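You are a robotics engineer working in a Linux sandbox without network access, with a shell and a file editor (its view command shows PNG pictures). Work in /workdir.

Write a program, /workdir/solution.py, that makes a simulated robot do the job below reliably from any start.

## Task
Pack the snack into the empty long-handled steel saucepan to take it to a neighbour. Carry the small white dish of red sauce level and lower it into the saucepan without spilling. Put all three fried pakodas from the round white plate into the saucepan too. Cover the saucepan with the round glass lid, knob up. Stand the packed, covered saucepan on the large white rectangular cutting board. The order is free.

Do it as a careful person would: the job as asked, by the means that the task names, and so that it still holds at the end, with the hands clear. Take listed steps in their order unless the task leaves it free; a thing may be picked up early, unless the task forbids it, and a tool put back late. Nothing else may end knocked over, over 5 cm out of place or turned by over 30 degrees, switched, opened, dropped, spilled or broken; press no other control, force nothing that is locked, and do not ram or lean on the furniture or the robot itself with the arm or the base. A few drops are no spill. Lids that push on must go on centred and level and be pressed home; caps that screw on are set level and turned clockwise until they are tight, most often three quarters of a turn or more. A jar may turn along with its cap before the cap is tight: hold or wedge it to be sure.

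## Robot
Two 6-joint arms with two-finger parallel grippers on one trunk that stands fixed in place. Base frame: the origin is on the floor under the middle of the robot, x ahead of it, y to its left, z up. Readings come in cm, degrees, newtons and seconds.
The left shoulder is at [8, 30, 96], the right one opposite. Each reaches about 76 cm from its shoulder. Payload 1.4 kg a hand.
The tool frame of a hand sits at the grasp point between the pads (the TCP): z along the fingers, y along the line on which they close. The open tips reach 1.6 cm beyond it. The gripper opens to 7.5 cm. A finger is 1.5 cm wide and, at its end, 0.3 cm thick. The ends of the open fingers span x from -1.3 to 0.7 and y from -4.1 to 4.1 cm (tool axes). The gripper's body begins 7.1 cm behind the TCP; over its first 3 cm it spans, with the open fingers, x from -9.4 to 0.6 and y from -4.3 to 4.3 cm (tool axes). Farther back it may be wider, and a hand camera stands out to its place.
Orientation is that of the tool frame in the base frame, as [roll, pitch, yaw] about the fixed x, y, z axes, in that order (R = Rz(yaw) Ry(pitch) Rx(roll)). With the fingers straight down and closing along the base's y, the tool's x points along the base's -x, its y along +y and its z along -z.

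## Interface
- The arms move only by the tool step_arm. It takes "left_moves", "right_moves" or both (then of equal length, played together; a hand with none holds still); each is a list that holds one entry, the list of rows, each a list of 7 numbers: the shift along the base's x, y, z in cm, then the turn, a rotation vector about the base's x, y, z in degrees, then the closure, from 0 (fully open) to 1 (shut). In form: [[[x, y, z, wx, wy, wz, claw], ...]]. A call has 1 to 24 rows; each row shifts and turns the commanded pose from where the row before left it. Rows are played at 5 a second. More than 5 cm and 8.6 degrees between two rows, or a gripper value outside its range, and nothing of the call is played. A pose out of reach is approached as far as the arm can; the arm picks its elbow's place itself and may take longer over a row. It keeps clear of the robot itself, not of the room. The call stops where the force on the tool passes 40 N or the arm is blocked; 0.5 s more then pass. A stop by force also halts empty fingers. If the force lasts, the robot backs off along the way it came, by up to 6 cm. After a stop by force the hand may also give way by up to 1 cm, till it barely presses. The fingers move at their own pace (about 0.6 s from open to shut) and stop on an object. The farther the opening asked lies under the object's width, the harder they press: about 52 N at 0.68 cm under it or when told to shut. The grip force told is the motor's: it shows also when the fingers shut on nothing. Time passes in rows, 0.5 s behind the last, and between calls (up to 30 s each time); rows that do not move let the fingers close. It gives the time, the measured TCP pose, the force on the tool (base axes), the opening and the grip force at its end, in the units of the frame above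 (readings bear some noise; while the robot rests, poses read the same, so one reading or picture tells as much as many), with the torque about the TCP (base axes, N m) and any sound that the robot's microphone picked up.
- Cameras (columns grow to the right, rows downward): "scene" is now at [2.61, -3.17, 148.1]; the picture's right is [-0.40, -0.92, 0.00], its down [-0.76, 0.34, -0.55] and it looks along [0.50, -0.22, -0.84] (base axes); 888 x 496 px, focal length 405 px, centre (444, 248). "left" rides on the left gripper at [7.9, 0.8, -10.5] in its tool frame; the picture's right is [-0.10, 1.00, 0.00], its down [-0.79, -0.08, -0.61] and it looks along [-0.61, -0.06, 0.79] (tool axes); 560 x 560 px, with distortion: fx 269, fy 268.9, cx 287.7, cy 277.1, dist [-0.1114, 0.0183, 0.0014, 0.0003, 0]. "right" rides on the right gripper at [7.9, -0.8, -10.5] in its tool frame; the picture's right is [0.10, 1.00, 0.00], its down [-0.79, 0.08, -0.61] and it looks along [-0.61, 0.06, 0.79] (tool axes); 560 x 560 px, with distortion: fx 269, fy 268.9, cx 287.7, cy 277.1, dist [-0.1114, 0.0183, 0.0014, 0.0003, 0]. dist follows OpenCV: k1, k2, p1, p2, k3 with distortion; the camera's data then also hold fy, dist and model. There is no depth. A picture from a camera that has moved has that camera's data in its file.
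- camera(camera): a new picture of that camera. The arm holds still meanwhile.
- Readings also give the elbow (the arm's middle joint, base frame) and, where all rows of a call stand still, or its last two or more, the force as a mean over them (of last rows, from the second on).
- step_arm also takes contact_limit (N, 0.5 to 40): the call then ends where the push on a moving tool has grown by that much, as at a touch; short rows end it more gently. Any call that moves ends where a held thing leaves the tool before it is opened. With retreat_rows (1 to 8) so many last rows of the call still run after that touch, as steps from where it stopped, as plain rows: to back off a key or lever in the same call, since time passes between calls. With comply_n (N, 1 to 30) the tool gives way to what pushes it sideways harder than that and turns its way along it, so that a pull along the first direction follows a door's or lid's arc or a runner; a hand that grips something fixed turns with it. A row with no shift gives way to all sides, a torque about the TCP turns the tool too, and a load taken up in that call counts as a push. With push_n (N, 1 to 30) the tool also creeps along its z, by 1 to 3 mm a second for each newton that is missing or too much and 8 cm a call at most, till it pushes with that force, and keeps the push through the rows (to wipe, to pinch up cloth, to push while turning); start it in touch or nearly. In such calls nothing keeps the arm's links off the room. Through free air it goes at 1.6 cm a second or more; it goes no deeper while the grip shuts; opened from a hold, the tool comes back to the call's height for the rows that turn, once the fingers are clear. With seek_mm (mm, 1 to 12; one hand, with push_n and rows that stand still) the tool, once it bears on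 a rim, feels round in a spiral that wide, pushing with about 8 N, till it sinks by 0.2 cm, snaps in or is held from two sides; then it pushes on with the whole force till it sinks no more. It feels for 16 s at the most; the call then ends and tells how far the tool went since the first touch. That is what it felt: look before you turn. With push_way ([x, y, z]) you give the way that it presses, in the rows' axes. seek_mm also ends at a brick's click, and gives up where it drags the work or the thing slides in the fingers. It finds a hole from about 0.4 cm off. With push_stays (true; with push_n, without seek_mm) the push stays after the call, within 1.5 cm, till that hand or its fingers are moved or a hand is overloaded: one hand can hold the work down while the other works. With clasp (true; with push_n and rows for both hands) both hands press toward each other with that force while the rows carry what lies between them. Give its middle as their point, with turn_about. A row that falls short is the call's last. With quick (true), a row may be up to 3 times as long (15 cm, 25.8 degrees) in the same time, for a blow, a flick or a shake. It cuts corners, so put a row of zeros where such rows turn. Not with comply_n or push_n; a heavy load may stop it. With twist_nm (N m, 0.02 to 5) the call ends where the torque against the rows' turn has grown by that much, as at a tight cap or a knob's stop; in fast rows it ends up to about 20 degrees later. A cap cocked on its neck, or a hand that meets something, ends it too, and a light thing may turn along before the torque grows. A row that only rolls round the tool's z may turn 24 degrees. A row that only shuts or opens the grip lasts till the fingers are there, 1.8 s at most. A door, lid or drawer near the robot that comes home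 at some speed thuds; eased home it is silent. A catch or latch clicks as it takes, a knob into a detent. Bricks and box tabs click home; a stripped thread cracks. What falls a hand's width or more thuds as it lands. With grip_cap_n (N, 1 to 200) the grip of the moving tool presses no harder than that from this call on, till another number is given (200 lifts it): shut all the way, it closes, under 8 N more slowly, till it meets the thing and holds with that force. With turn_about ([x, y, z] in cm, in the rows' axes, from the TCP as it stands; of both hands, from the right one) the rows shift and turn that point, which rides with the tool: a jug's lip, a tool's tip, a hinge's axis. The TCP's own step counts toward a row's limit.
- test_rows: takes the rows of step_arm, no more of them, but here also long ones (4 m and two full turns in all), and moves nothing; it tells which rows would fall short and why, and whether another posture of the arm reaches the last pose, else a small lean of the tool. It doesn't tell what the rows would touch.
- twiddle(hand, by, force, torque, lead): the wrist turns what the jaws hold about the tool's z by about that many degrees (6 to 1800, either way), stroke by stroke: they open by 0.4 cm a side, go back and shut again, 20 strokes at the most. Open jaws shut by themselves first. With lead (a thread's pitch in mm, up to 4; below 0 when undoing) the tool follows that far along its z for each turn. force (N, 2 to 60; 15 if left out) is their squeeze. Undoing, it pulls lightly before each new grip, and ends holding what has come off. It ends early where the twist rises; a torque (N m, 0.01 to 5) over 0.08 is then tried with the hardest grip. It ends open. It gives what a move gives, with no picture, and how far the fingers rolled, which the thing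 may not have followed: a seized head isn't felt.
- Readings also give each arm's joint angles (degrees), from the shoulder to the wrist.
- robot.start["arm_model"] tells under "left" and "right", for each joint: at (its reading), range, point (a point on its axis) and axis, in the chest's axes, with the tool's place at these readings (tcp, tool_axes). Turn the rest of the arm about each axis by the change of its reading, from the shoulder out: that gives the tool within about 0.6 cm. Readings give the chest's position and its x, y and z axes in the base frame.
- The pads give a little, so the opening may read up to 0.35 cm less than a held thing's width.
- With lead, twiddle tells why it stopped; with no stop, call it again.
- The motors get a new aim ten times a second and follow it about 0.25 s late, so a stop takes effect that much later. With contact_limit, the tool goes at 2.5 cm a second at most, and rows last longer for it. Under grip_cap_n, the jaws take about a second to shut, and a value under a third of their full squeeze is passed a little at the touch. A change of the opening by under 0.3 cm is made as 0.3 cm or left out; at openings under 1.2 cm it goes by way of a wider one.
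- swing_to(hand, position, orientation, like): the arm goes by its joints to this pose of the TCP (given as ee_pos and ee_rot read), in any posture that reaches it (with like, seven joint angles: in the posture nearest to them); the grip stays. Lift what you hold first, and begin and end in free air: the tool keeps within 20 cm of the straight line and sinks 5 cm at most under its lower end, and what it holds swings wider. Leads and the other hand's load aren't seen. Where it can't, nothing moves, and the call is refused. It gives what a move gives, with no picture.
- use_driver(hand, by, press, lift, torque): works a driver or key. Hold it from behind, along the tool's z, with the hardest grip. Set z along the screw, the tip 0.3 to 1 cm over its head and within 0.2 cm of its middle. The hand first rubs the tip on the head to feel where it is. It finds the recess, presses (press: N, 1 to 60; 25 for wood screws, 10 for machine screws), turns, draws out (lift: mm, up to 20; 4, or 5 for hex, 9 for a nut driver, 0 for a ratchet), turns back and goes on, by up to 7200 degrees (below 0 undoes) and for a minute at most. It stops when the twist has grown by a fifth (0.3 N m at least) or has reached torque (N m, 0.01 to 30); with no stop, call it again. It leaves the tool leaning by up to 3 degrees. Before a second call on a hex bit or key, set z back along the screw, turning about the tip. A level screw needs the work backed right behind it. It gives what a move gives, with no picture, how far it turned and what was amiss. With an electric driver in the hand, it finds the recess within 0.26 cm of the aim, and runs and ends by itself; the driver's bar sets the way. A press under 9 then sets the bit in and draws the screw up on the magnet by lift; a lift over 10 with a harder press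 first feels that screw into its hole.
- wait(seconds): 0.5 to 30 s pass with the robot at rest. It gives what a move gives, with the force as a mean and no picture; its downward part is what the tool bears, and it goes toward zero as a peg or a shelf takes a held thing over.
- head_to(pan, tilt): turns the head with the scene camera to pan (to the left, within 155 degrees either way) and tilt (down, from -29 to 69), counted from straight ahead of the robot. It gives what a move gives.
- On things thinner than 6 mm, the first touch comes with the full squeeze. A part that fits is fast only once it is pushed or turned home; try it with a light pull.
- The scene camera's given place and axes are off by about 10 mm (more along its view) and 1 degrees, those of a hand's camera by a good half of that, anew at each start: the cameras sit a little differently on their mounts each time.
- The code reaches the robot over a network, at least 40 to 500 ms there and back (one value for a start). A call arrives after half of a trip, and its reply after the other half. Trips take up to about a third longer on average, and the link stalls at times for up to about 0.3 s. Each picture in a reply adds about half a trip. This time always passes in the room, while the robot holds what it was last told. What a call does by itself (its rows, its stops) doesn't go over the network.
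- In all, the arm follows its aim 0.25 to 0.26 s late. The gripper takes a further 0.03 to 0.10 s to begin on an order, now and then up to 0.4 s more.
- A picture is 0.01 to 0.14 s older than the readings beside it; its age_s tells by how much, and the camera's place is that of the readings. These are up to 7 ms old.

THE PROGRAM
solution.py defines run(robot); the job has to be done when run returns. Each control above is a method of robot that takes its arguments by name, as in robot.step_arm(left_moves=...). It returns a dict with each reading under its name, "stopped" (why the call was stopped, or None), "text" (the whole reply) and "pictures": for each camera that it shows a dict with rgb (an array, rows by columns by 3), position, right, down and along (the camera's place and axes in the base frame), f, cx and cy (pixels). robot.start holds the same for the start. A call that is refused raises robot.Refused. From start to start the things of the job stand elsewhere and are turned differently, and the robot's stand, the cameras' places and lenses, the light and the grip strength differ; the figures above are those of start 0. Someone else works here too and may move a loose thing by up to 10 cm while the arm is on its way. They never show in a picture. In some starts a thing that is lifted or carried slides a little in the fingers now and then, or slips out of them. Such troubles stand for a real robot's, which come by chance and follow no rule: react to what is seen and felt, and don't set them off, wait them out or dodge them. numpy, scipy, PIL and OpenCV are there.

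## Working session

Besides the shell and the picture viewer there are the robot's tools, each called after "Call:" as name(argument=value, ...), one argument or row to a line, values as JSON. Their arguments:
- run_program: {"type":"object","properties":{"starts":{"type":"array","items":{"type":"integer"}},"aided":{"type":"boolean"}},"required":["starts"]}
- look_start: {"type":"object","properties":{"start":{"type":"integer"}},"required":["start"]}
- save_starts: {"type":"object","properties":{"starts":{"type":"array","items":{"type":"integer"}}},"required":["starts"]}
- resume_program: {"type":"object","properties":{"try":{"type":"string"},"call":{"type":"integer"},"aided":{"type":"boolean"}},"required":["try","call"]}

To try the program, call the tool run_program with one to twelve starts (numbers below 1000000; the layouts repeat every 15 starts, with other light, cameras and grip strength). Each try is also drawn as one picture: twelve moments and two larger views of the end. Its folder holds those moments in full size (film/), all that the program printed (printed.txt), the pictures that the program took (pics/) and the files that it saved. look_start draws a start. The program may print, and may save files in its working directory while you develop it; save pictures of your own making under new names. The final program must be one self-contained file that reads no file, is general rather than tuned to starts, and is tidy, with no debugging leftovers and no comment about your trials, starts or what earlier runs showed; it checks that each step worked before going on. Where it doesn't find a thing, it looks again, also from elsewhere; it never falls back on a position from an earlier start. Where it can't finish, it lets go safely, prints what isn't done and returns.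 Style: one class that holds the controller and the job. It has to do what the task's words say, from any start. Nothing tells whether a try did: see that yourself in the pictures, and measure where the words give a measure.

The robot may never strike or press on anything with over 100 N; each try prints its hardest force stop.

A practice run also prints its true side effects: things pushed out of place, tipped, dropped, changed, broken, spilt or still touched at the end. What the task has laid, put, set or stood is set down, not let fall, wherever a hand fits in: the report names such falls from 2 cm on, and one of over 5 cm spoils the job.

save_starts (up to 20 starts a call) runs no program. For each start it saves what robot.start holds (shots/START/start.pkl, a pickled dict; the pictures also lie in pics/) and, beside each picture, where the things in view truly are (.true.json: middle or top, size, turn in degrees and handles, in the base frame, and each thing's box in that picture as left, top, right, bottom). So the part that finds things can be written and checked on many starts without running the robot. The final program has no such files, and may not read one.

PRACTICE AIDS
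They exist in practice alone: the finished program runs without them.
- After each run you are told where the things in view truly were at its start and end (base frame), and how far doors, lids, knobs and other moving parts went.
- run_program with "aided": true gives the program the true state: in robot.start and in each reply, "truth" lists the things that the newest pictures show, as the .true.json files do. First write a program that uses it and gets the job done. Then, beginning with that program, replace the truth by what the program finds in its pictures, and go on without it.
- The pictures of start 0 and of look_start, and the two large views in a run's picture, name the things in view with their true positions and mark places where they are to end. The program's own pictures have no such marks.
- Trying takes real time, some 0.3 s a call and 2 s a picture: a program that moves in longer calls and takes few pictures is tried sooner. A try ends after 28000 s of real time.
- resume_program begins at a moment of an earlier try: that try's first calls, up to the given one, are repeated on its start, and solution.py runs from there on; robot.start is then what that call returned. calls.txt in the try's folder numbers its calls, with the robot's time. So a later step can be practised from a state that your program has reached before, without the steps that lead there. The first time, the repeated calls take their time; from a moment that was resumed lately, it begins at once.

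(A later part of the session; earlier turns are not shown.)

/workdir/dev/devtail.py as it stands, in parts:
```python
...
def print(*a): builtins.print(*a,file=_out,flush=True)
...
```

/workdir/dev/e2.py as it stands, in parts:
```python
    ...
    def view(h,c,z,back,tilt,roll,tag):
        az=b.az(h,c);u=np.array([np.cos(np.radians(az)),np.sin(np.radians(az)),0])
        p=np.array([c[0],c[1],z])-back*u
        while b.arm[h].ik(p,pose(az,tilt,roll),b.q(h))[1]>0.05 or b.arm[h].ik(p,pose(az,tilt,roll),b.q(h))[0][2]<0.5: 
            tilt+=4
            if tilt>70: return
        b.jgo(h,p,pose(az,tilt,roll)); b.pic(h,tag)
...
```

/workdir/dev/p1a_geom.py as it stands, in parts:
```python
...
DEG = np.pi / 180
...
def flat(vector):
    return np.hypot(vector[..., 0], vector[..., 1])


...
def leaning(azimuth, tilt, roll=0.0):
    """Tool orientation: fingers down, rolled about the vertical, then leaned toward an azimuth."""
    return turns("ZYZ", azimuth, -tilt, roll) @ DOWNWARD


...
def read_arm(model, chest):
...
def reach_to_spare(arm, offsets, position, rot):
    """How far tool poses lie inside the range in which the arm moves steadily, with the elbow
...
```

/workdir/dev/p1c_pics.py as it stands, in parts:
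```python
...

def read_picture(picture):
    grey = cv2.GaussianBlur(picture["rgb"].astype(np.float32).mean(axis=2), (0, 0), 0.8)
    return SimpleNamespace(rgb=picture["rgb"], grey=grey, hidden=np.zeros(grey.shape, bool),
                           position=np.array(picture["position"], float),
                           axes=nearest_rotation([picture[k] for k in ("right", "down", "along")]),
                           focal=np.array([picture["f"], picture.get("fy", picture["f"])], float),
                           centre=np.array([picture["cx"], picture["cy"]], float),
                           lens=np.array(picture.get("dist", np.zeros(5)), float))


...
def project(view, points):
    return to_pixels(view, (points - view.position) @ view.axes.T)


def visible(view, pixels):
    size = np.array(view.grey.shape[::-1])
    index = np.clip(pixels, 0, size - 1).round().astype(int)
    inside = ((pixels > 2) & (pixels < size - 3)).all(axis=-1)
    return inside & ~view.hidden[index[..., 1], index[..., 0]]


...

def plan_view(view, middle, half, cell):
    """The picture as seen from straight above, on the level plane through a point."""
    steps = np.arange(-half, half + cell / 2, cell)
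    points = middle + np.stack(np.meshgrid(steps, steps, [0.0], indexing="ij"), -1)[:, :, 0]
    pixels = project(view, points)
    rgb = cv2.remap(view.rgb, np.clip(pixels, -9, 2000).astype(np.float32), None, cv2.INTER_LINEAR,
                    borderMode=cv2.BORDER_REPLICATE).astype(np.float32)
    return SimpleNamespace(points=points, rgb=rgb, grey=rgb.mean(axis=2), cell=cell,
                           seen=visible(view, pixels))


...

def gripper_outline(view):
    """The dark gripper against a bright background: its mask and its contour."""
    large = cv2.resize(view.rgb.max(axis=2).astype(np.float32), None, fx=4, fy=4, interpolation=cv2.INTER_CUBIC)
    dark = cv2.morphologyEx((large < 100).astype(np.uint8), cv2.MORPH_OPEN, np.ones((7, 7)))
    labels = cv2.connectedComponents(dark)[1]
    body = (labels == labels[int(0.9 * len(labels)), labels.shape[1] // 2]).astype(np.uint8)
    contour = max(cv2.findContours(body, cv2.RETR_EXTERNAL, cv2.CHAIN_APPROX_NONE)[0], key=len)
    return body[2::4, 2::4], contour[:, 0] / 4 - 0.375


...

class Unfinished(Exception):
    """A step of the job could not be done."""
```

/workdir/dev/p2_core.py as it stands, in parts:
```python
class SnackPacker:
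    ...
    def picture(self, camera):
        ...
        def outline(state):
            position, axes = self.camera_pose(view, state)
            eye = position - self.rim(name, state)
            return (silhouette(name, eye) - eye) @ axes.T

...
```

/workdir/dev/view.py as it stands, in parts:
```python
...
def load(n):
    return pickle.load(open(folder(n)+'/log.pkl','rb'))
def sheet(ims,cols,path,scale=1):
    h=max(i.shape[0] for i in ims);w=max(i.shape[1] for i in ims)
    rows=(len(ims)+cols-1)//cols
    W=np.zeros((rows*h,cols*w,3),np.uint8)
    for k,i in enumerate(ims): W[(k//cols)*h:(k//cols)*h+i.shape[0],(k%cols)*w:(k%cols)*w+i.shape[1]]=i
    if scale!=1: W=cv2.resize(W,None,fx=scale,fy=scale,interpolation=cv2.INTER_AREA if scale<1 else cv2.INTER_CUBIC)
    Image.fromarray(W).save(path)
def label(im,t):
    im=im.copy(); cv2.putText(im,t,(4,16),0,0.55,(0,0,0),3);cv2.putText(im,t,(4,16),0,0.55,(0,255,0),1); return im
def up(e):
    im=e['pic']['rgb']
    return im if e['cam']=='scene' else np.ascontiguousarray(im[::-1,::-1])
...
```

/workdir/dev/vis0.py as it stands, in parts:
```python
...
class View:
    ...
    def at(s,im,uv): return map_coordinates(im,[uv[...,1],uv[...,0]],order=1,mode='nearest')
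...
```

View /workdir/start0/pics/000_scene.png

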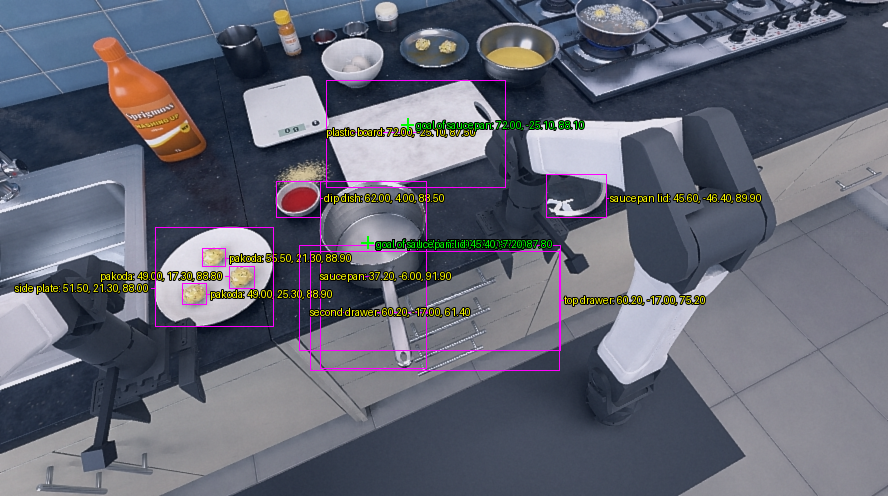

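```bash
cd /workdir; ls shots shots/0 shots/0/pics; python3 -c "
import json,glob
d=json.load(open(glob.glob('shots/0/pics/*scene*.true.json')[0]))
for t in (d if isinstance(d,list) else d['things']): print(t)
" | cut -c1-400; cat runs/010_start0/out.txt | head -80
```

```text
shots:
0
1
10
11
12
13
14
2
3
4
5
6
7
8
9

shots/0:
pics
start.pkl

shots/0/pics:
000_left.json
000_left.png
000_left.true.json
000_right.json
000_right.png
000_right.true.json
000_scene.json
000_scene.png
000_scene.true.json
{'name': 'dip dish', 'centre': [62.0, 4.0, 88.5], 'size': [8.5, 8.3, 3.0], 'yaw': -90.0, 'tilt': 0, 'foot_top_z': [87.0, 90.0], 'box': [276, 181, 320, 217]}
{'name': 'saucepan', 'centre': [37.2, -6.0, 91.9], 'size': [34.4, 17.8, 9.7], 'yaw': 172.0, 'tilt': 0, 'foot_top_z': [87.0, 96.7], 'handles': [[26.3, -4.5, 95.5]], 'box': [320, 181, 426, 368]}
{'name': 'pakoda', 'centre': [49.0, 25.3, 88.9], 'size': [3.7, 3.2, 2.5], 'yaw': -90.0, 'tilt': 0, 'foot_top_z': [87.6, 90.1], 'box': [182, 283, 206, 304]}
{'name': 'pakoda', 'centre': [49.0, 17.3, 88.8], 'size': [3.8, 3.3, 2.3], 'yaw': -90.0, 'tilt': 0, 'foot_top_z': [87.6, 90.0], 'box': [229, 266, 254, 288]}
{'name': 'pakoda', 'centre': [55.5, 21.3, 88.9], 'size': [3.6, 3.1, 2.5], 'yaw': -90.0, 'tilt': 0, 'foot_top_z': [87.6, 90.1], 'box': [202, 248, 225, 266]}
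{'name': 'saucepan lid', 'centre': [45.6, -46.4, 89.9], 'size': [18.0, 18.0, 5.8], 'yaw': -20.0, 'tilt': 0, 'foot_top_z': [87.0, 92.8], 'handles': [[45.6, -46.4, 92.2]], 'box': [546, 174, 606, 217]}
{'name': 'board', 'top': [72.0, -25.1, 88.1], 'size': [35.0, 23.4], 'yaw': -90.0}
{'name': 'side plate', 'centre': [51.5, 21.3, 88.0], 'size': [20.0, 19.7, 2.0], 'yaw': -90.0, 'tilt': 0, 'foot_top_z': [87.0, 89.0], 'box': [155, 227, 273, 326]}
{'name': 'top drawer', 'centre': [60.2, -17.0, 75.2], 'handles': [[35.7, -17.0, 76.9]], 'moves': 'slides', 'axis': [-1.0, 0.0, 0.0], 'now': 0.0, 'shut_open': [0.0, 47.5], 'box': [299, 245, 560, 350]}
{'name': 'plastic board', 'centre': [72.0, -25.1, 87.5], 'size': [38.0, 26.0, 1.1], 'yaw': -90.0, 'tilt': 0, 'foot_top_z': [87.0, 88.1], 'box': [326, 80, 505, 187]}
{'name': 'second drawer', 'centre': [60.2, -17.0, 61.4], 'handles': [[35.7, -17.0, 63.1]], 'moves': 'slides', 'axis': [-1.0, 0.0, 0.0], 'now': 0.0, 'shut_open': [0.0, 47.5], 'box': [310, 251, 559, 370]}
plate [51.08 20.1  88.63]
lid [ 45.09 -47.45  87.75]
pan [44.78 -8.16 96.29]
dish [61.56  2.81 89.68]
[45.14 -6.94 96.44]
      truth saucepan [45.42 -7.16 91.9 ] yaw 172.0 tilt 0 [87.0, 96.7] 
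--- 50 10 3 seen [45.22 -7.25 96.34]
      truth saucepan [45.42 -7.16 91.9 ] yaw 172.0 tilt 0 [87.0, 96.7] 
[23 37.2s] at right [ 47.45 -15.39  95.01] gap 4.44 grip 0.0 F [0.0, 0.3, 2.2] M [-0.06, 0.06, -0.03]
[25 40.1s] shut right [ 47.4  -15.29  95.01] gap 0.72 grip 51.8 F [-0.33, 0.4, 1.92] M [-0.39, 0.08, -0.06]
      truth saucepan [44.69 -7.53 92.  ] yaw 177.0 tilt 1 [87.0, 97.1] 
[30 50.3s] up right [ 47.57 -15.21  98.01] gap 0.72 grip 52.1 F [0.3, 0.9, -6.5] M [-0.58, -0.31, -0.05]
      truth saucepan [44.88 -7.68 94.7 ] yaw 176.0 tilt 1 [89.7, 99.8] 
rot err [ 0.31  0.02 -0.16]
[32 55.8s] down right [ 47.23 -15.28  95.28] gap 0.72 grip 51.9 F [-0.3, 0.2, -3.5] M [-0.47, -0.32, -0.04]
--- 60 5 2.5 seen [45.04 -7.37 96.41]
      truth saucepan [44.59 -7.63 91.9 ] yaw 177.0 tilt 0 [87.0, 96.7] 
[40 69.3s] at right [ 46.86 -15.42  95.43] gap 4.54 grip 0.0 F [0.7, 0.0, 1.6] M [-0.02, 0.07, 0.07]
[42 72.2s] shut right [ 46.94 -15.36  95.49] gap 0.79 grip 52.1 F [-0.34, -0.77, 1.72] M [0.31, 0.15, 0.12]
      truth saucepan [44.4  -7.64 91.9 ] yaw 179.0 tilt 0 [87.0, 96.8] 
[47 81.9s] up right [ 46.82 -15.74  97.8 ] gap 0.72 grip 52.2 F [0.1, 0.4, -8.3] M [-0.37, -0.42, 0.06]
      truth saucepan [44.3 -8.4 92.6] yaw 180.0 tilt 7 [86.0, 99.2] 
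rot err [-1.94  0.85 -0.3 ]
[51 91.5s] down right [ 47.42 -15.18  96.54] gap 0.72 grip 52.1 F [-1.6, -2.8, 3.5] M [0.16, 0.41, 0.23]
--- 25 10 3.5 seen None
      truth saucepan [45.6  -7.84 91.9 ] yaw 179.0 tilt 0 [87.0, 96.7] 
[60 107.5s] at right [ 47.88 -15.2   94.52] gap 4.54 grip 0.1 F [6.2, 2.6, -0.1] M [-0.05, 0.05, -0.07]
[62 110.5s] shut right [ 48.4  -15.66  94.57] gap 0.72 grip 51.7 F [3.83, 1.25, 0.15] M [-0.34, -0.17, -0.03]
      truth saucepan [46.45 -7.67 92.5 ] yaw 174.0 tilt 3 [86.8, 98.2] 
[66 116.5s] up right [ 48.6  -15.7   97.45] gap 0.72 grip 51.8 F [2.9, 1.0, -4.8] M [-0.56, -0.34, -0.02]
      truth saucepan [46.55 -7.67 95.7 ] yaw 174.0 tilt 5 [89.4, 102.0] 
rot err [-0.09 -0.05 -0.27]
[67 119.5s] down right [ 48.48 -15.66  94.64] gap 0.72 grip 51.7 F [6.0, 1.1, -2.9] M [-0.62, -0.27, -0.03]
      truth saucepan [46.22 -7.56 91.9 ] yaw 172.0 tilt 0 [87.0, 96.7] 
[ 44.91 -46.78  87.99]
      truth saucepan lid [ 45.6 -46.4  89.9] yaw -20.0 tilt 0 [87.0, 92.8] 
None
[79 139.1s] lid right [ 44.99 -46.91  92.07] gap 3.94 grip 52.4 F [-2.19, 0.88, 0.62] M [-0.09, -0.15, -0.03]
      truth saucepan lid [ 45.5 -46.7  89.9] yaw -20.0 tilt 0 [87.0, 92.9] 
[82 144.1s] lid up right [ 44.98 -46.78 104.71] gap 3.94 grip 52.2 F [0.0, 0.4, -5.6] M [0.03, 0.02, 0.02]
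      truth saucepan lid [ 45.4 -46.7 102.4] yaw -20.0 tilt 2 [99.2, 105.6] 
      truth saucepan lid [ 46.8  -7.6 102. ] yaw 32.0 tilt 1 [99.0, 105.1] 
      truth saucepan [46.22 -7.56 91.9 ] yaw 172.0 tilt 0 [87.0, 96.7] 
[88 154.4s] lid 10.5 right [ 46.13  -7.52 102.87] gap 3.94 grip 52.1 F [0.1, 0.5, -0.7] M [-0.05, 0.01, 0.0]
      truth saucepan lid [ 46.6  -7.6 100.6] yaw 32.0 tilt 1 [97.5, 103.7] 
[89 156.7s] lid 9.5 right [ 46.14  -7.55 101.56] gap 3.94 grip 52.5 F [-0.2, 0.5, -1.0] M [-0.04, 0.02, 0.04]
      truth saucepan lid [46.6 -7.7 99.3] yaw 32.0 tilt 1 [96.2, 102.5] 
[90 158.8s] lid 8.8 right [ 46.4   -7.43 101.28] gap 3.94 grip 51.6 F [0.6, 0.0, 1.7] M [-0.02, 0.03, 0.03]
      truth saucepan lid [46.9 -7.4 99. ] yaw 32.0 tilt 0 [96.0, 102.1] 
[91 161.1s] lid 8.2 right [ 46.5   -7.33 101.12] gap 3.94 grip 51.8 F [-0.9, -0.2, 1.0] M [0.08, -0.11, 0.03]
      truth saucepan lid [47.  -7.4 98.9] yaw 32.0 tilt 2 [95.7, 102.1] 
      truth saucepan lid [46.6 -7.5 98.5] yaw 32.0 tilt 0 [95.6, 101.5] 
      truth saucepan [46.62 -7.46 91.9 ] yaw 172.0 tilt 0 [87.0, 96.7] 
[105 179.3s] handle right [32.47 -5.55 93.18] gap 1.75 grip 52.3 F [1.23, 1.68, -0.38] M [-0.05, -0.12, -0.11]
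      truth saucepan [46.62 -7.36 91.9 ] yaw 172.0 tilt 0 [87.0, 96.7] 
[110 185.2s] up right [32.53 -5.57 96.12] gap 1.75 grip 51.9 F [-0.9, -3.7, -7.4] M [0.1, 0.22, -0.02]
      truth saucepan [46.32 -7.36 94.3 ] yaw 172.0 tilt 9 [86.7, 101.9] 
      truth saucepan lid [47.2 -7.5 99.6] yaw 32.0 tilt 9 [94.8, 104.4] 
rot err [-0.4   0.33 -0.15]
      truth saucepan [46.32 -7.36 94.3 ] yaw 172.0 tilt 9 [86.7, 101.9] 
[119 206.0s] handle right [32.9  -5.34 94.24] gap 1.9 grip 52.0 F [1.76, 2.54, 0.88] M [-0.18, -0.02, -0.08]
      truth saucepan [46.4 -7.2 91.9] yaw 171.0 tilt 0 [87.0, 96.7] 
[124 213.2s] up right [32.85 -5.47 97.51] gap 1.87 grip 51.6 F [2.2, 1.7, -6.6] M [0.05, 0.19, -0.01]
      truth saucepan [45.9 -7.3 94.6] yaw 171.0 tilt 10 [86.8, 102.4] 
      truth saucepan lid [46.9 -7.5 99.7] yaw 31.0 tilt 10 [94.6, 104.8] 
rot err [-0.43  0.14 -0.15]
      truth saucepan [45.9 -7.3 94.6] yaw 171.0 tilt 10 [86.8, 102.4] 
```

```bash
cd /workdir/dev; cat > lay.py <<'E'
import json,glob,numpy as np
def layout(s):
    T={}
    for f in glob.glob(f'/workdir/shots/{s}/pics/*.true.json'):
        d=json.load(open(f))
        for t in (d if isinstance(d,list) else d['things']):
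            if t['name']=='pakoda':
                L=T.setdefault('pakodas',[])
                if not any(np.allclose(t['centre'],c) for c in L): L.append(t['centre'])
            else: T[t['name']]=t
    p=T['saucepan'];y=np.radians(p['yaw'])
    return dict(pan=np.array(p['centre'][:2])-8.3*np.array([np.cos(y),np.sin(y)]),handle=p['yaw'],dish=np.array(T['dip dish']['centre'][:2]),plate=np.array(T['side plate']['centre'][:2]),lid=np.array(T['saucepan lid']['centre'][:2]) if 'saucepan lid' in T else None,board=np.array(T['plastic board']['centre'][:2]),byaw=T['plastic board']['yaw'],pakodas=np.array(T['pakodas']))
if __name__=='__main__':
    np.set_printoptions(precision=1,suppress=True)
    for s in range(15):
        l=layout(s);print(s,*[f'{k} {v}' for k,v in l.items() if k!='pakodas'])
E
python3 lay.py; python3 -c "
import pickle,numpy as np
s=pickle.load(open('/workdir/shots/0/start.pkl','rb'));print(s['arm_model']['left'])
import view as V
D=V.load(10);print({h:(m.position,m.axes) for h,m in D['mount'].items()})"
```

```text
0 pan [45.4 -7.2] handle 172.0 dish [62.  4.] plate [51.5 21.3] lid [ 45.6 -46.4] board [ 72.  -25.1] byaw -90.0
1 pan [ 46.  -15.8] handle -175.0 dish [62. -1.] plate [51.5 16.3] lid [ 44.5 -49.5] board [ 72.  -30.1] byaw -90.0
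2 pan [50.1  2.8] handle -101.0 dish [67.  9.] plate [56.5 26.3] lid [ 51.  -45.1] board [ 77.  -20.1] byaw -90.0
3 pan [44.5 -7.5] handle -163.0 dish [62.  4.] plate [51.5 21.3] lid [ 44.2 -48.5] board [ 72.  -25.1] byaw -90.0
{'at': [0.34, 7.74, 0.0, 118.16, 53.65, 89.56, -0.2], 'range': [[-148.0, 173.0], [-88.0, 118.0], [0.0, 0.0], [2.0, 175.0], [-88.0, 88.0], [2.0, 178.0], [-118.0, 118.0]], 'point': [[6.0, 30.0, -4.09], [8.0, 29.99, 0.0], [8.0, 29.99, 0.0], [11.56, 29.96, 26.16], [34.92, 29.82, 16.65], [38.93, 29.8, 9.28], [35.0, 29.8, 5.72]], 'axis': [[0.0, 0.0, -1.0], [0.006, 1.0, 0.0], [0.0, 0.0, 0.0], [0.006, 1.0, 0.0], [0.006, 1.0, 0.0], [1.0, -0.006, 0.0078], [-0.0078, 0.0077, 0.9999]], 'slides': [False, False, False, False, False, False, False], 'tcp': [30.71, 29.74, -7.41], 'tool_axes': [[-0.9999, 0.0095, -0.0078], [0.0095, 0.9999, -0.0076], [0.0078, -0.0077, -0.9999]]}
{'left': (array([  8.07846646,   0.98853252, -10.00349024]), array([[-0.09530375,  0.99540251,  0.00954147],
       [-0.78750312, -0.06952869, -0.61237619],
       [-0.60889739, -0.06587568,  0.79050892]])), 'right': (array([ 8.20391414, -0.87046202, -9.6058453 ]), array([[ 0.1014156 ,  0.99468848, -0.01759855],
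       [-0.79095945,  0.06988932, -0.607864  ],
       [-0.60340536,  0.07556663,  0.79384612]]))}Traceback (most recent call last):
  File "/workdir/dev/lay.py", line 16, in <module>
    l=layout(s);print(s,*[f'{k} {v}' for k,v in l.items() if k!='pakodas'])
  File "/workdir/dev/lay.py", line 12, in layout
    return dict(pan=np.array(p['centre'][:2])-8.3*np.array([np.cos(y),np.sin(y)]),handle=p['yaw'],dish=np.array(T['dip dish']['centre'][:2]),plate=np.array(T['side plate']['centre'][:2]),lid=np.array(T['saucepan lid']['centre'][:2]) if 'saucepan lid' in T else None,board=np.array(T['plastic board']['centre'][:2]),byaw=T['plastic board']['yaw'],pakodas=np.array(T['pakodas']))
                                                                                                                                                                                                                                                                                         ~^^^^^^^^^^^^^^^^^
KeyError: 'plastic board'
```

```bash
cd /workdir/dev; sed -i "s/board=np.array(T\['plastic board'\]\['centre'\]\[:2\]),byaw=T\['plastic board'\]\['yaw'\]/board=np.array(T['board']['top'][:2]),byaw=T['board']['yaw']/" lay.py; python3 lay.py; python3 view.py 4:2; python3 view.py 5:8
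```

```text
0 pan [45.4 -7.2] handle 172.0 dish [62.  4.] plate [51.5 21.3] lid [ 45.6 -46.4] board [ 72.  -25.1] byaw -90.0
1 pan [ 46.  -15.8] handle -175.0 dish [62. -1.] plate [51.5 16.3] lid [ 44.5 -49.5] board [ 72.  -30.1] byaw -90.0
2 pan [50.1  2.8] handle -101.0 dish [67.  9.] plate [56.5 26.3] lid [ 51.  -45.1] board [ 77.  -20.1] byaw -90.0
3 pan [44.5 -7.5] handle -163.0 dish [62.  4.] plate [51.5 21.3] lid [ 44.2 -48.5] board [ 72.  -25.1] byaw -90.0
4 pan [ 42. -10.] handle 0.0 dish [57. -1.] plate [46.5 16.3] lid [ 39.6 -44.8] board [ 67.  -30.1] byaw -90.0
5 pan [47. -5.] handle 0.0 dish [62.  4.] plate [51.5 21.3] lid [ 43.8 -36.3] board [ 72.  -25.1] byaw -90.0
6 pan [ 42. -10.] handle 0.0 dish [57. -1.] plate [46.5 16.3] lid [ 41.7 -55.3] board [ 67.  -30.1] byaw -90.0
7 pan [ 47. -10.] handle 0.0 dish [62. -1.] plate [51.5 16.3] lid [ 45.  -50.6] board [ 72.  -30.1] byaw -90.0
8 pan [47. -5.] handle 0.0 dish [68.4 10.1] plate [51.5 21.3] lid [ 45.7 -47.8] board [ 72.  -25.1] byaw -90.0
9 pan [46.5 -8.9] handle 178.0 dish [62.  4.] plate [51.5 21.3] lid [ 45.6 -34.1] board [ 72.  -25.1] byaw -90.0
10 pan [47.  0.] handle 0.0 dish [62.  9.] plate [51.5 26.3] lid [ 49.6 -51.8] board [ 72.  -20.1] byaw -90.0
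11 pan [47.  5.] handle 0.0 dish [62. 14.] plate [51.5 31.3] lid [ 48.5 -41.4] board [ 72.  -15.1] byaw -90.0
12 pan [44.7 -8.3] handle -168.0 dish [62. -1.] plate [51.5 16.3] lid [ 48.1 -43.3] board [ 72.  -30.1] byaw -90.0
13 pan [46.7 -3.5] handle 176.0 dish [68.6 12.2] plate [51.5 26.3] lid [ 45.6 -38.3] board [ 72.  -20.1] byaw -90.0
14 pan [44.7 -7. ] handle 150.0 dish [70.8 15.4] plate [51.5 26.3] lid [ 44.7 -33.7] board [ 72.  -20.1] byaw -90.0
[(0, 'l', 'wall'), (1, 'l', 'wall'), (2, 'l', 'wall'), (3, 'r', 'wall'), (4, 'r', 'wall'), (5, 'r', 'wall'), (6, 's', '')]
[(0, 'l', 'wall'), (1, 'l', 'wall'), (2, 'r', 'wall'), (3, 'r', 'wall'), (4, 's', ''), (5, 'l', 'plate'), (6, 'l', 'plate'), (7, 'l', 'plate'), (8, 'l', 'dish'), (9, 'l', 'dish'), (10, 'l', 'dish'), (11, 'l', 'pan'), (12, 'l', 'pan'), (13, 'l', 'pan'), (14, 'r', 'lid'), (15, 'r', 'lid'), (16, 'r', 'lid'), (17, 'r', 'pan'), (18, 'r', 'pan'), (19, 'r', 'pan'), (20, 'r', 'board'), (21, 'r', 'board'), (22, 'r', 'board')]
```

```bash
cd /workdir/dev; python3 - <<'E'
import view as V
ims=[V.label(V.load(n)['log'][i]['pic']['rgb'],n) for n,i in (('4:2',6),('5:8',4),('4:14',6),('4:7',6))]
V.sheet(ims,2,'/workdir/pics/v.png')
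E
```

```text
(no output)
```

View /workdir/pics/v.png

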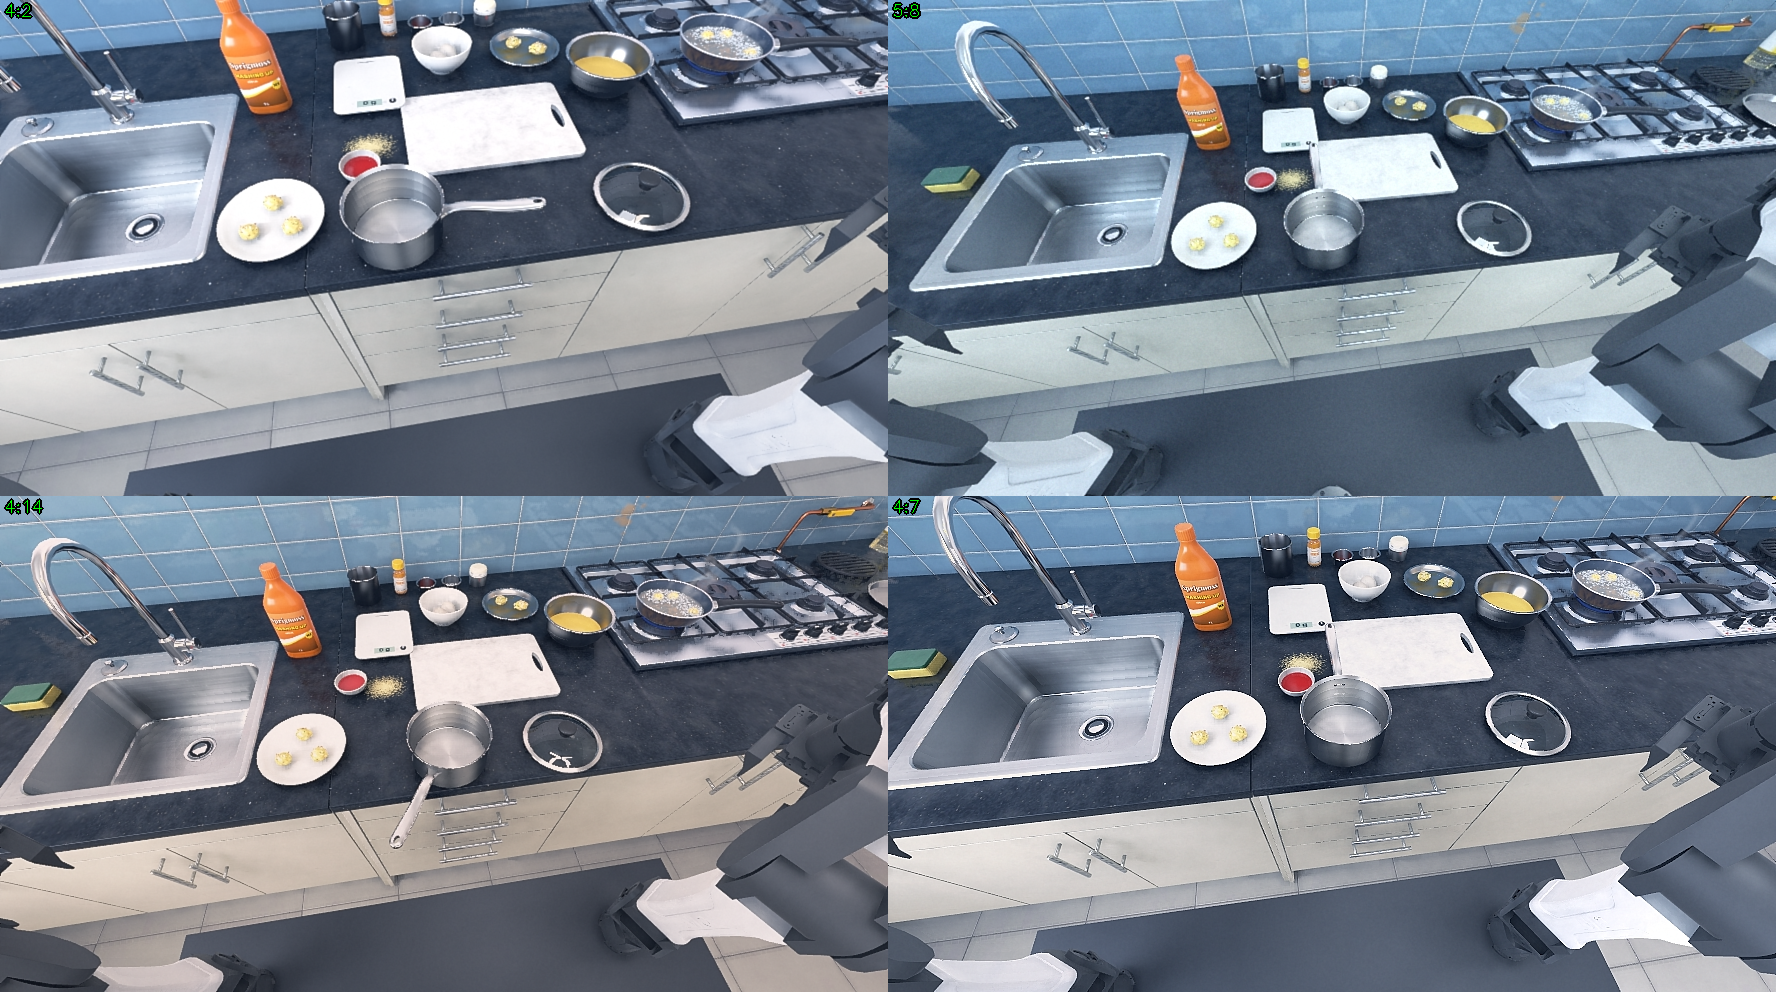

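```bash
cd /workdir/dev; cat > t2.py <<'E'
exec(open('p1a_geom.py').read())
import pickle
s=pickle.load(open('../shots/0/start.pkl','rb'))
np.set_printoptions(precision=1,suppress=True,linewidth=200)
a=read_arm(s['arm_model']['left'],np.array(s['chest position']))
print('links',a.links,a.wrist)
r=np.arange(20,80,.25)
for off in (np.zeros(6),np.array([0,4,-6.5,5.9,1.2,-1.2])*DEG,np.array([0,-4,6.5,-5.9,1.2,-1.2])*DEG):
  print(off/DEG)
  for z in (90,95,99,102,106,112):
    row=[]
    for th in (0,10,20,25,30,35,40,45,50,55,60,65):
        ok=reach_to_spare(a,off,np.c_[8+r,30+0*r,z+0*r],leaning(0*r,th*DEG))>0
        row.append(f'{th}:{r[ok].min():.0f}-{r[ok].max():.0f}' if ok.any() else f'{th}:none ')
    print(z,*row)
E
python3 t2.py
```

```text
links [26.4 25.2  7.4] [ 4.4 -0.  16.6]
[0. 0. 0. 0. 0. 0.]
90 0:20-42 10:20-47 20:20-51 25:22-54 30:25-56 35:28-58 40:31-60 45:34-62 50:36-64 55:38-66 60:41-68 65:43-70
95 0:20-38 10:20-44 20:20-49 25:20-51 30:20-54 35:22-56 40:25-58 45:28-60 50:32-63 55:35-65 60:38-67 65:40-69
99 0:20-32 10:20-41 20:20-47 25:20-49 30:20-52 35:20-54 40:20-56 45:20-59 50:26-61 55:30-63 60:34-66 65:37-68
102 0:none  10:20-36 20:20-45 25:20-47 30:20-50 35:20-52 40:20-54 45:20-57 50:20-60 55:23-62 60:29-64 65:33-66
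106 0:none  10:none  20:20-40 25:20-44 30:20-46 35:20-49 40:20-52 45:20-54 50:20-57 55:20-60 60:20-62 65:20-64
112 0:none  10:none  20:none  25:26-29 30:20-40 35:20-43 40:20-46 45:20-49 50:20-52 55:20-55 60:20-58 65:20-60
[ 0.   4.  -6.5  5.9  1.2 -1.2]
90 0:20-43 10:20-48 20:20-52 25:22-54 30:25-56 35:28-58 40:31-61 45:34-63 50:36-65 55:38-67 60:41-69 65:43-70
95 0:20-40 10:20-45 20:20-50 25:20-52 30:20-54 35:22-56 40:25-59 45:28-61 50:32-63 55:35-66 60:38-68 65:40-69
99 0:20-36 10:20-42 20:20-47 25:20-50 30:20-52 35:20-54 40:20-57 45:20-59 50:26-62 55:30-64 60:34-66 65:37-68
102 0:20-30 10:20-40 20:20-45 25:20-48 30:20-50 35:20-53 40:20-55 45:20-58 50:20-60 55:23-62 60:29-65 65:33-67
106 0:none  10:20-32 20:20-42 25:20-44 30:20-47 35:20-50 40:20-52 45:20-55 50:20-58 55:20-60 60:20-62 65:20-65
112 0:none  10:none  20:none  25:20-36 30:20-41 35:20-44 40:20-47 45:20-50 50:20-53 55:20-56 60:20-58 65:20-61
[ 0.  -4.   6.5 -5.9  1.2 -1.2]
90 0:20-40 10:20-46 20:20-50 25:22-53 30:25-55 35:28-57 40:31-60 45:34-62 50:36-64 55:38-66 60:41-68 65:43-69
95 0:20-34 10:20-43 20:20-48 25:20-50 30:20-53 35:22-55 40:25-58 45:28-60 50:32-62 55:35-64 60:38-66 65:40-68
99 0:none  10:20-38 20:20-46 25:20-48 30:20-51 35:20-53 40:20-56 45:20-58 50:26-60 55:30-62 60:34-65 65:37-67
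102 0:none  10:20-31 20:20-44 25:20-46 30:20-49 35:20-51 40:20-54 45:20-56 50:20-59 55:23-61 60:29-64 65:33-66
106 0:none  10:none  20:20-36 25:20-42 30:20-46 35:20-48 40:20-51 45:20-54 50:20-56 55:20-59 60:20-61 65:20-64
112 0:none  10:none  20:none  25:none  30:26-34 35:20-42 40:20-45 45:20-48 50:20-51 55:20-54 60:20-57 65:20-60
```

```bash
cd /workdir/dev
python3 view.py 10; python3 view.py 8; python3 - <<'E'
import view as V
A=V.load(10)['log'];B=V.load(8)['log'];C=V.load('5:8')['log']
ims=[V.label(V.up(e),t+e['tag']) for t,e in (('10/9 ',A[9]),('10/10 ',A[10]),('10/14 ',A[14]),('10/17 ',A[17]),('10/23 ',A[23]),('10/25 ',A[25]),('8/10 ',B[10]),('8/12 ',B[12]),('5/12 ',C[12]))]
V.sheet(ims,3,'/workdir/pics/v.png',0.9)
E
```

```text
[(0, 'l', 'wall'), (1, 'r', 'wall'), (2, 'l', 'wall'), (3, 'r', 'wall'), (4, 'l', 'wall'), (5, 'r', 'wall'), (6, 'l', 'wall'), (7, 'r', 'wall'), (8, 's', 'survey'), (9, 'r', 'pan far'), (10, 'r', 'pan near'), (11, 'r', 'up 50 10 3'), (12, 'r', 'pan near'), (13, 'r', 'up 60 5 2.5'), (14, 'r', 'pan near'), (15, 'r', 'up 25 10 3.5'), (16, 's', ''), (17, 'r', 'lid far'), (18, 'r', 'lid near'), (19, 'r', 'lid at'), (20, 'r', 'lid up'), (21, 'r', 'lid over'), (22, 's', 'lid over'), (23, 'r', 'lid on'), (24, 's', 'lid on'), (25, 'r', 'lid on'), (26, 'r', 'handle'), (27, 'r', 'handle up'), (28, 's', 'up'), (29, 'r', 'handle'), (30, 'r', 'handle up'), (31, 's', 'up')]
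[(0, 'l', 'wall'), (1, 'r', 'wall'), (2, 'l', 'wall'), (3, 'r', 'wall'), (4, 'l', 'wall'), (5, 'r', 'wall'), (6, 'l', 'wall'), (7, 'r', 'wall'), (8, 's', 'survey'), (9, 'l', 'dish far'), (10, 'l', 'dish near'), (11, 'l', 'at'), (12, 'l', 'up 35 12 1.0'), (13, 'l', 'dish near')]
```

View /workdir/pics/v.png

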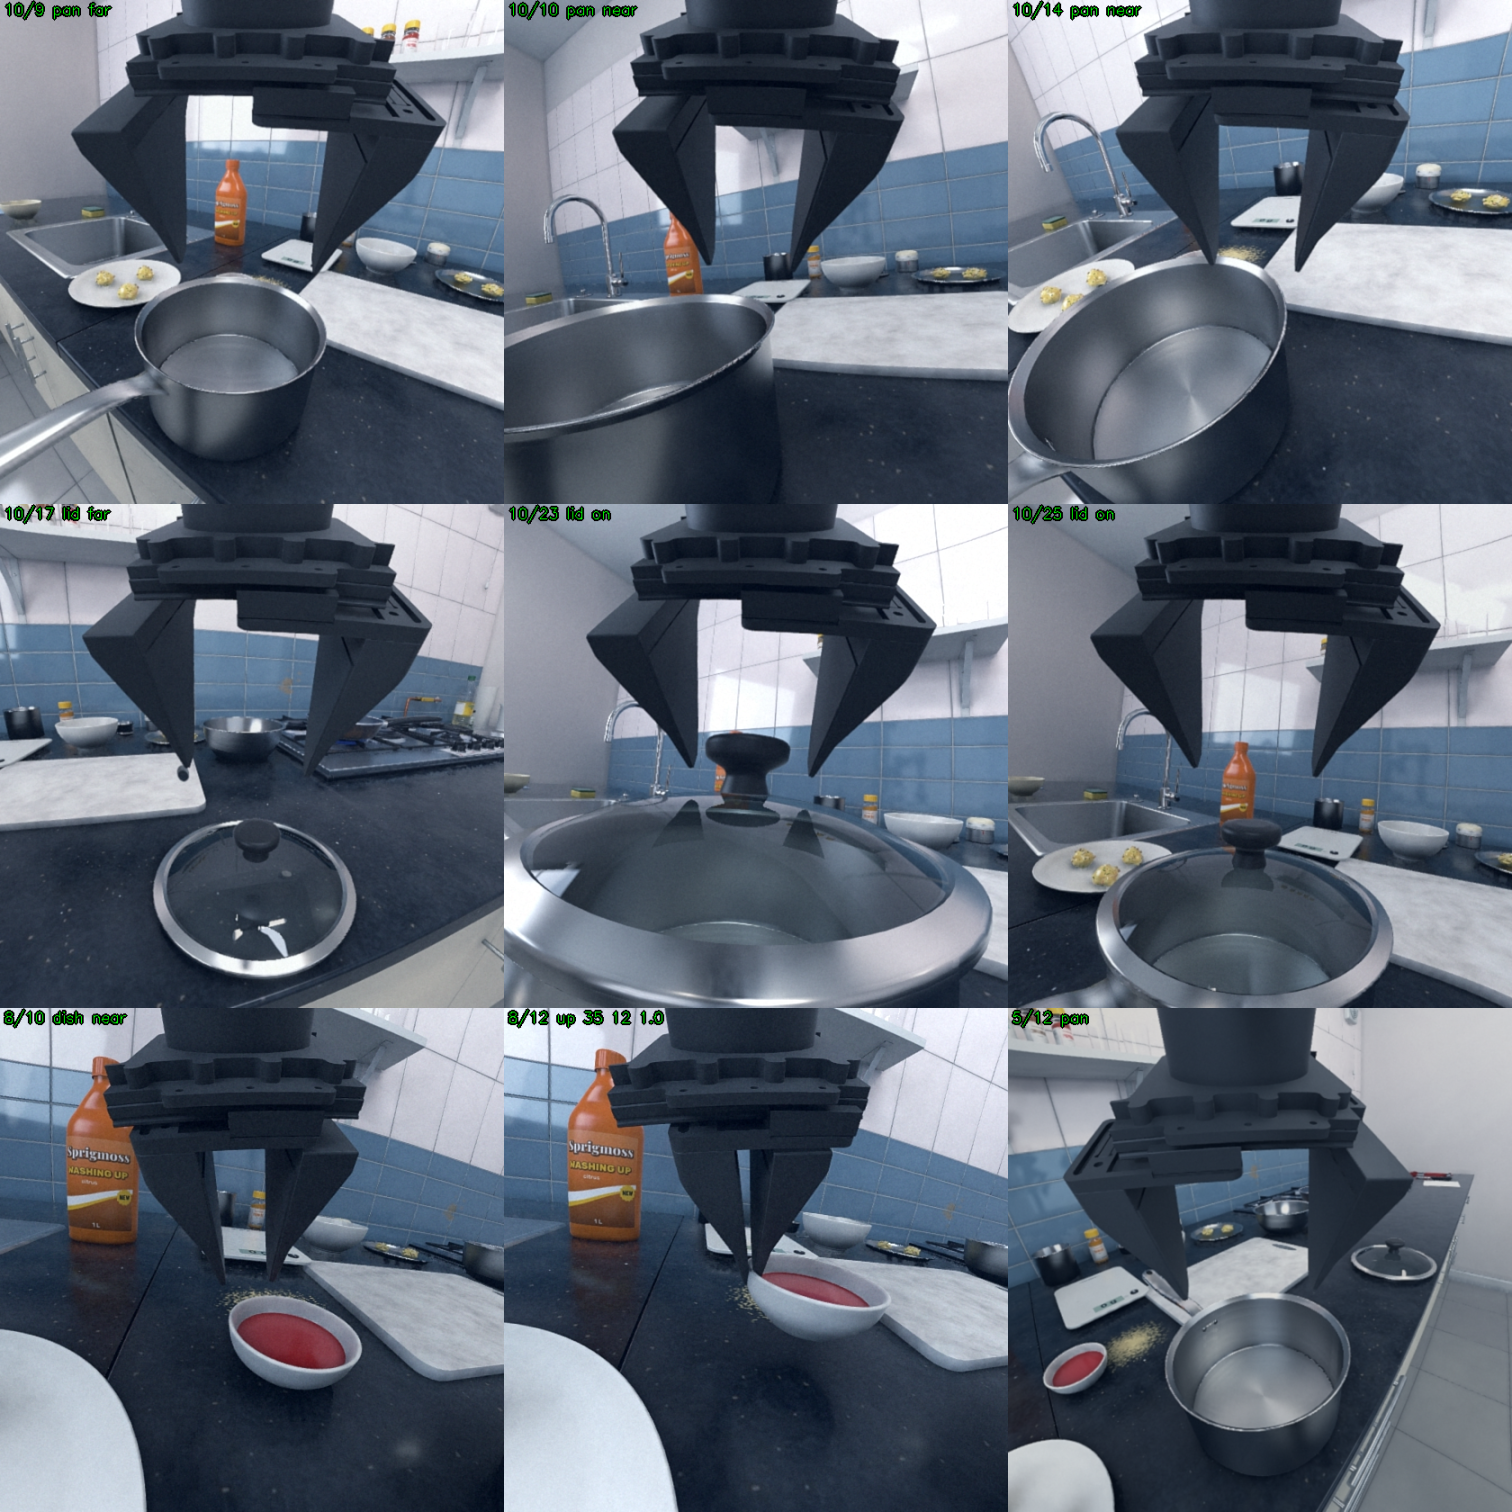

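```bash
cd /workdir/dev; python3 - <<'E'
import re
s=open('p1c_pics.py').read()
head=s[:s.index('def plan_view')]
tail=s[s.index('def gripper_outline'):s.index('class Unfinished')]
head=head.replace('''def read_picture(picture):
    grey = cv2.GaussianBlur(picture["rgb"].astype(np.float32).mean(axis=2), (0, 0), 0.8)
    return SimpleNamespace(rgb=picture["rgb"], grey=grey, hidden=np.zeros(grey.shape, bool),
''','''def read_picture(picture):
    red, green, blue = np.moveaxis(cv2.GaussianBlur(picture["rgb"].astype(np.float32), (0, 0), 0.8), 2, 0)
    grey = (red + green + blue) / 3
    return SimpleNamespace(rgb=picture["rgb"], grey=grey, white=np.percentile(grey, 98),
                           red=200 * np.maximum(red - green - np.maximum(green - blue, 0), 0) / (red + 20),
                           yellow=(np.minimum(red, green) - blue - np.maximum(red - 1.25 * green, 0)) / (green + 40),
                           hidden=np.zeros(grey.shape, bool),
''')
mid='''def plan_view(view, image, middle, half, cell):
    """An image of a view as seen from straight above, on the level plane through a point."""
    steps = np.arange(-half, half + cell / 2, cell)
    points = middle + np.stack(np.meshgrid(steps, steps, [0.0], indexing="ij"), -1)[:, :, 0]
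    pixels = project(view, points)
    image = cv2.remap(image, np.clip(pixels, -9, 2000).astype(np.float32), None, cv2.INTER_LINEAR,
                      borderMode=cv2.BORDER_REPLICATE)
    return SimpleNamespace(points=points, image=image, cell=cell, seen=visible(view, pixels))


def outline_response(plan, outline, white):
    """How well a bright shape with this anticlockwise outline fits at each cell of a plan view.
    Against a background brighter than white, the shape is taken to be the darker one."""
    smooth = cv2.GaussianBlur(plan.image, (0, 0), 0.35 / plan.cell)
    slope = np.array(np.gradient(smooth, plan.cell))
    slope *= plan.seen / (np.hypot(*slope) + 25)
    side = 2 * int(2 / plan.cell) + 1
    slope *= np.where(cv2.morphologyEx(smooth, cv2.MORPH_OPEN, np.ones((side // 2, side // 2))) > white, -1, 1)
    tangent = np.roll(outline, -1, axis=0) - np.roll(outline, 1, axis=0)
    inward = np.stack([-tangent[:, 1], tangent[:, 0]]) / flat(tangent)
    cells = np.round(outline[:, :2] / plan.cell).astype(int)
    half = np.abs(cells).max()
    response = 0
    for part, weight in zip(slope, inward):
        kernel = np.zeros((2 * half + 1, 2 * half + 1), np.float32)
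        np.add.at(kernel, tuple((cells + half).T), weight / len(outline))
        response = response + cv2.filter2D(part, -1, kernel, borderType=cv2.BORDER_CONSTANT)
    return response
'''
open('p1c_old.txt','w').write(s)
open('/tmp/head.txt','w').write(head);open('/tmp/tail.txt','w').write(tail)
E
python3 - <<'E'
import pickle
K=pickle.load(open('/workdir/dev/known_views.pkl','rb'));print(type(K),len(K));k=K[0];print(type(k),[type(x) for x in k] if not isinstance(k,dict) else k.keys())
E
cat t_prof2.py | head -40
```

```text
<class 'list'> 2
<class 'list'> [<class 'tuple'>, <class 'tuple'>, <class 'tuple'>, <class 'tuple'>, <class 'tuple'>, <class 'tuple'>, <class 'tuple'>, <class 'tuple'>, <class 'tuple'>, <class 'tuple'>, <class 'tuple'>, <class 'tuple'>, <class 'tuple'>, <class 'tuple'>, <class 'tuple'>]
from vis0 import *
L=pickle.load(open('known_views.pkl','rb'))
def mk(t):
    v=View(t[0],t[1],t[2]);v.mask=t[3];return v,t[4]
rec=[mk(t) for t in L[0]];pan=[mk(t) for t in L[1]]
# pan: edge strength over (r,h), far and near halves
def table(views,cf,rs,hs,far,img=lambda v:v.grey):
    A=np.zeros((len(hs),len(rs)))
    for v,T in views:
        c=cf(T);im=img(v)
        for i,h in enumerate(hs):
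            for j,r in enumerate(rs):
                P,U=ring(c,r,87+h);d=(P-v.pos)[:,:2];cs=(d*U[:,:2]).sum(1)/np.linalg.norm(d,axis=1);sel=cs>far[0];sel&=cs<far[1]
                uv=v.project(P);N=v.project(P+.02*U)-uv;N/=np.linalg.norm(N,axis=1)[:,None];ok=v.ok(uv)&sel
                if ok.any(): A[i,j]+=np.clip(v.at(im,uv-.75*N)-v.at(im,uv+.75*N),-30,30)[ok].mean()/len(views)
    return A
def ex(A,rs,hs):
    i,j=np.unravel_index(A.argmax(),A.shape);k,l=np.unravel_index(A.argmin(),A.shape)
    print('max',round(A.max(),1),rs[j].round(2),hs[i].round(2),'min',round(A.min(),1),rs[l].round(2),hs[k].round(2))
pc=lambda T:pan_centre(T['saucepan']);dc=lambda T:T['dip dish']['centre']
rs=np.arange(7.6,9.3,.05);hs=np.arange(8.5,10.1,.1)
ex(table(pan,pc,rs,hs,(-1.1,1.1)),rs,hs);ex(table(pan,pc,rs,hs,(-.3,1.1)),rs,hs)
rs=np.arange(7.2,8.3,.05);hs=np.arange(0,1.2,.1);ex(table(pan,pc,rs,hs,(.3,1.1)),rs,hs)
rs=np.arange(3.0,4.5,.04);hs=np.arange(1.2,3.3,.1)
ex(table(rec,dc,rs,hs,(-.3,1.1)),rs,hs)
red=lambda v:cv2.GaussianBlur((v.rgb[...,0].astype(np.float32)-v.rgb[...,1])*.3,(0,0),.8)
ex(table(rec,dc,rs,hs,(-.1,1.1),red),rs,hs)
# low view of the dish: silhouette in cm
D=load(3);e=D['log'][7];im=up(e)[325:430,222:396];Image.fromarray(cv2.resize(im,None,fx=7,fy=7,interpolation=cv2.INTER_CUBIC)).save('/workdir/pics/v.png')
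g=cv2.resize(e['pic']['rgb'].astype(np.float32).mean(2),None,fx=1,fy=1)
v=View(e['pic']);v.grey=cv2.GaussianBlur(g,(0,0),.7)
a=np.linspace(0,2*np.pi,120,endpoint=False);U=np.c_[np.cos(a),np.sin(a),0*a];hs=np.linspace(0,2.9,30)
def sil(x):
    R=rv([x[3],x[4],0]);c=np.array([62,4,87.])+x[:3];cam=R.T@(v.pos-c);d=2.9-hs
    r=4.2-x[5]*d-x[6]*d**2-x[7]*d**4;k=np.arctan2(r[None]-(U@cam)[:,None],cam[2]-hs[None]).argmax(1)
    return c+(U*r[k][:,None]+np.outer(hs[k],[0,0,1]))@R.T,r
pts=np.array([(32,80),(70,66),(110,50),(33,68)])
from scipy.spatial import ConvexHull
m=(v.grey>0)
# edge points picked along rays from the dish's middle, on its dark-backed lower half and both ends of the rim
```

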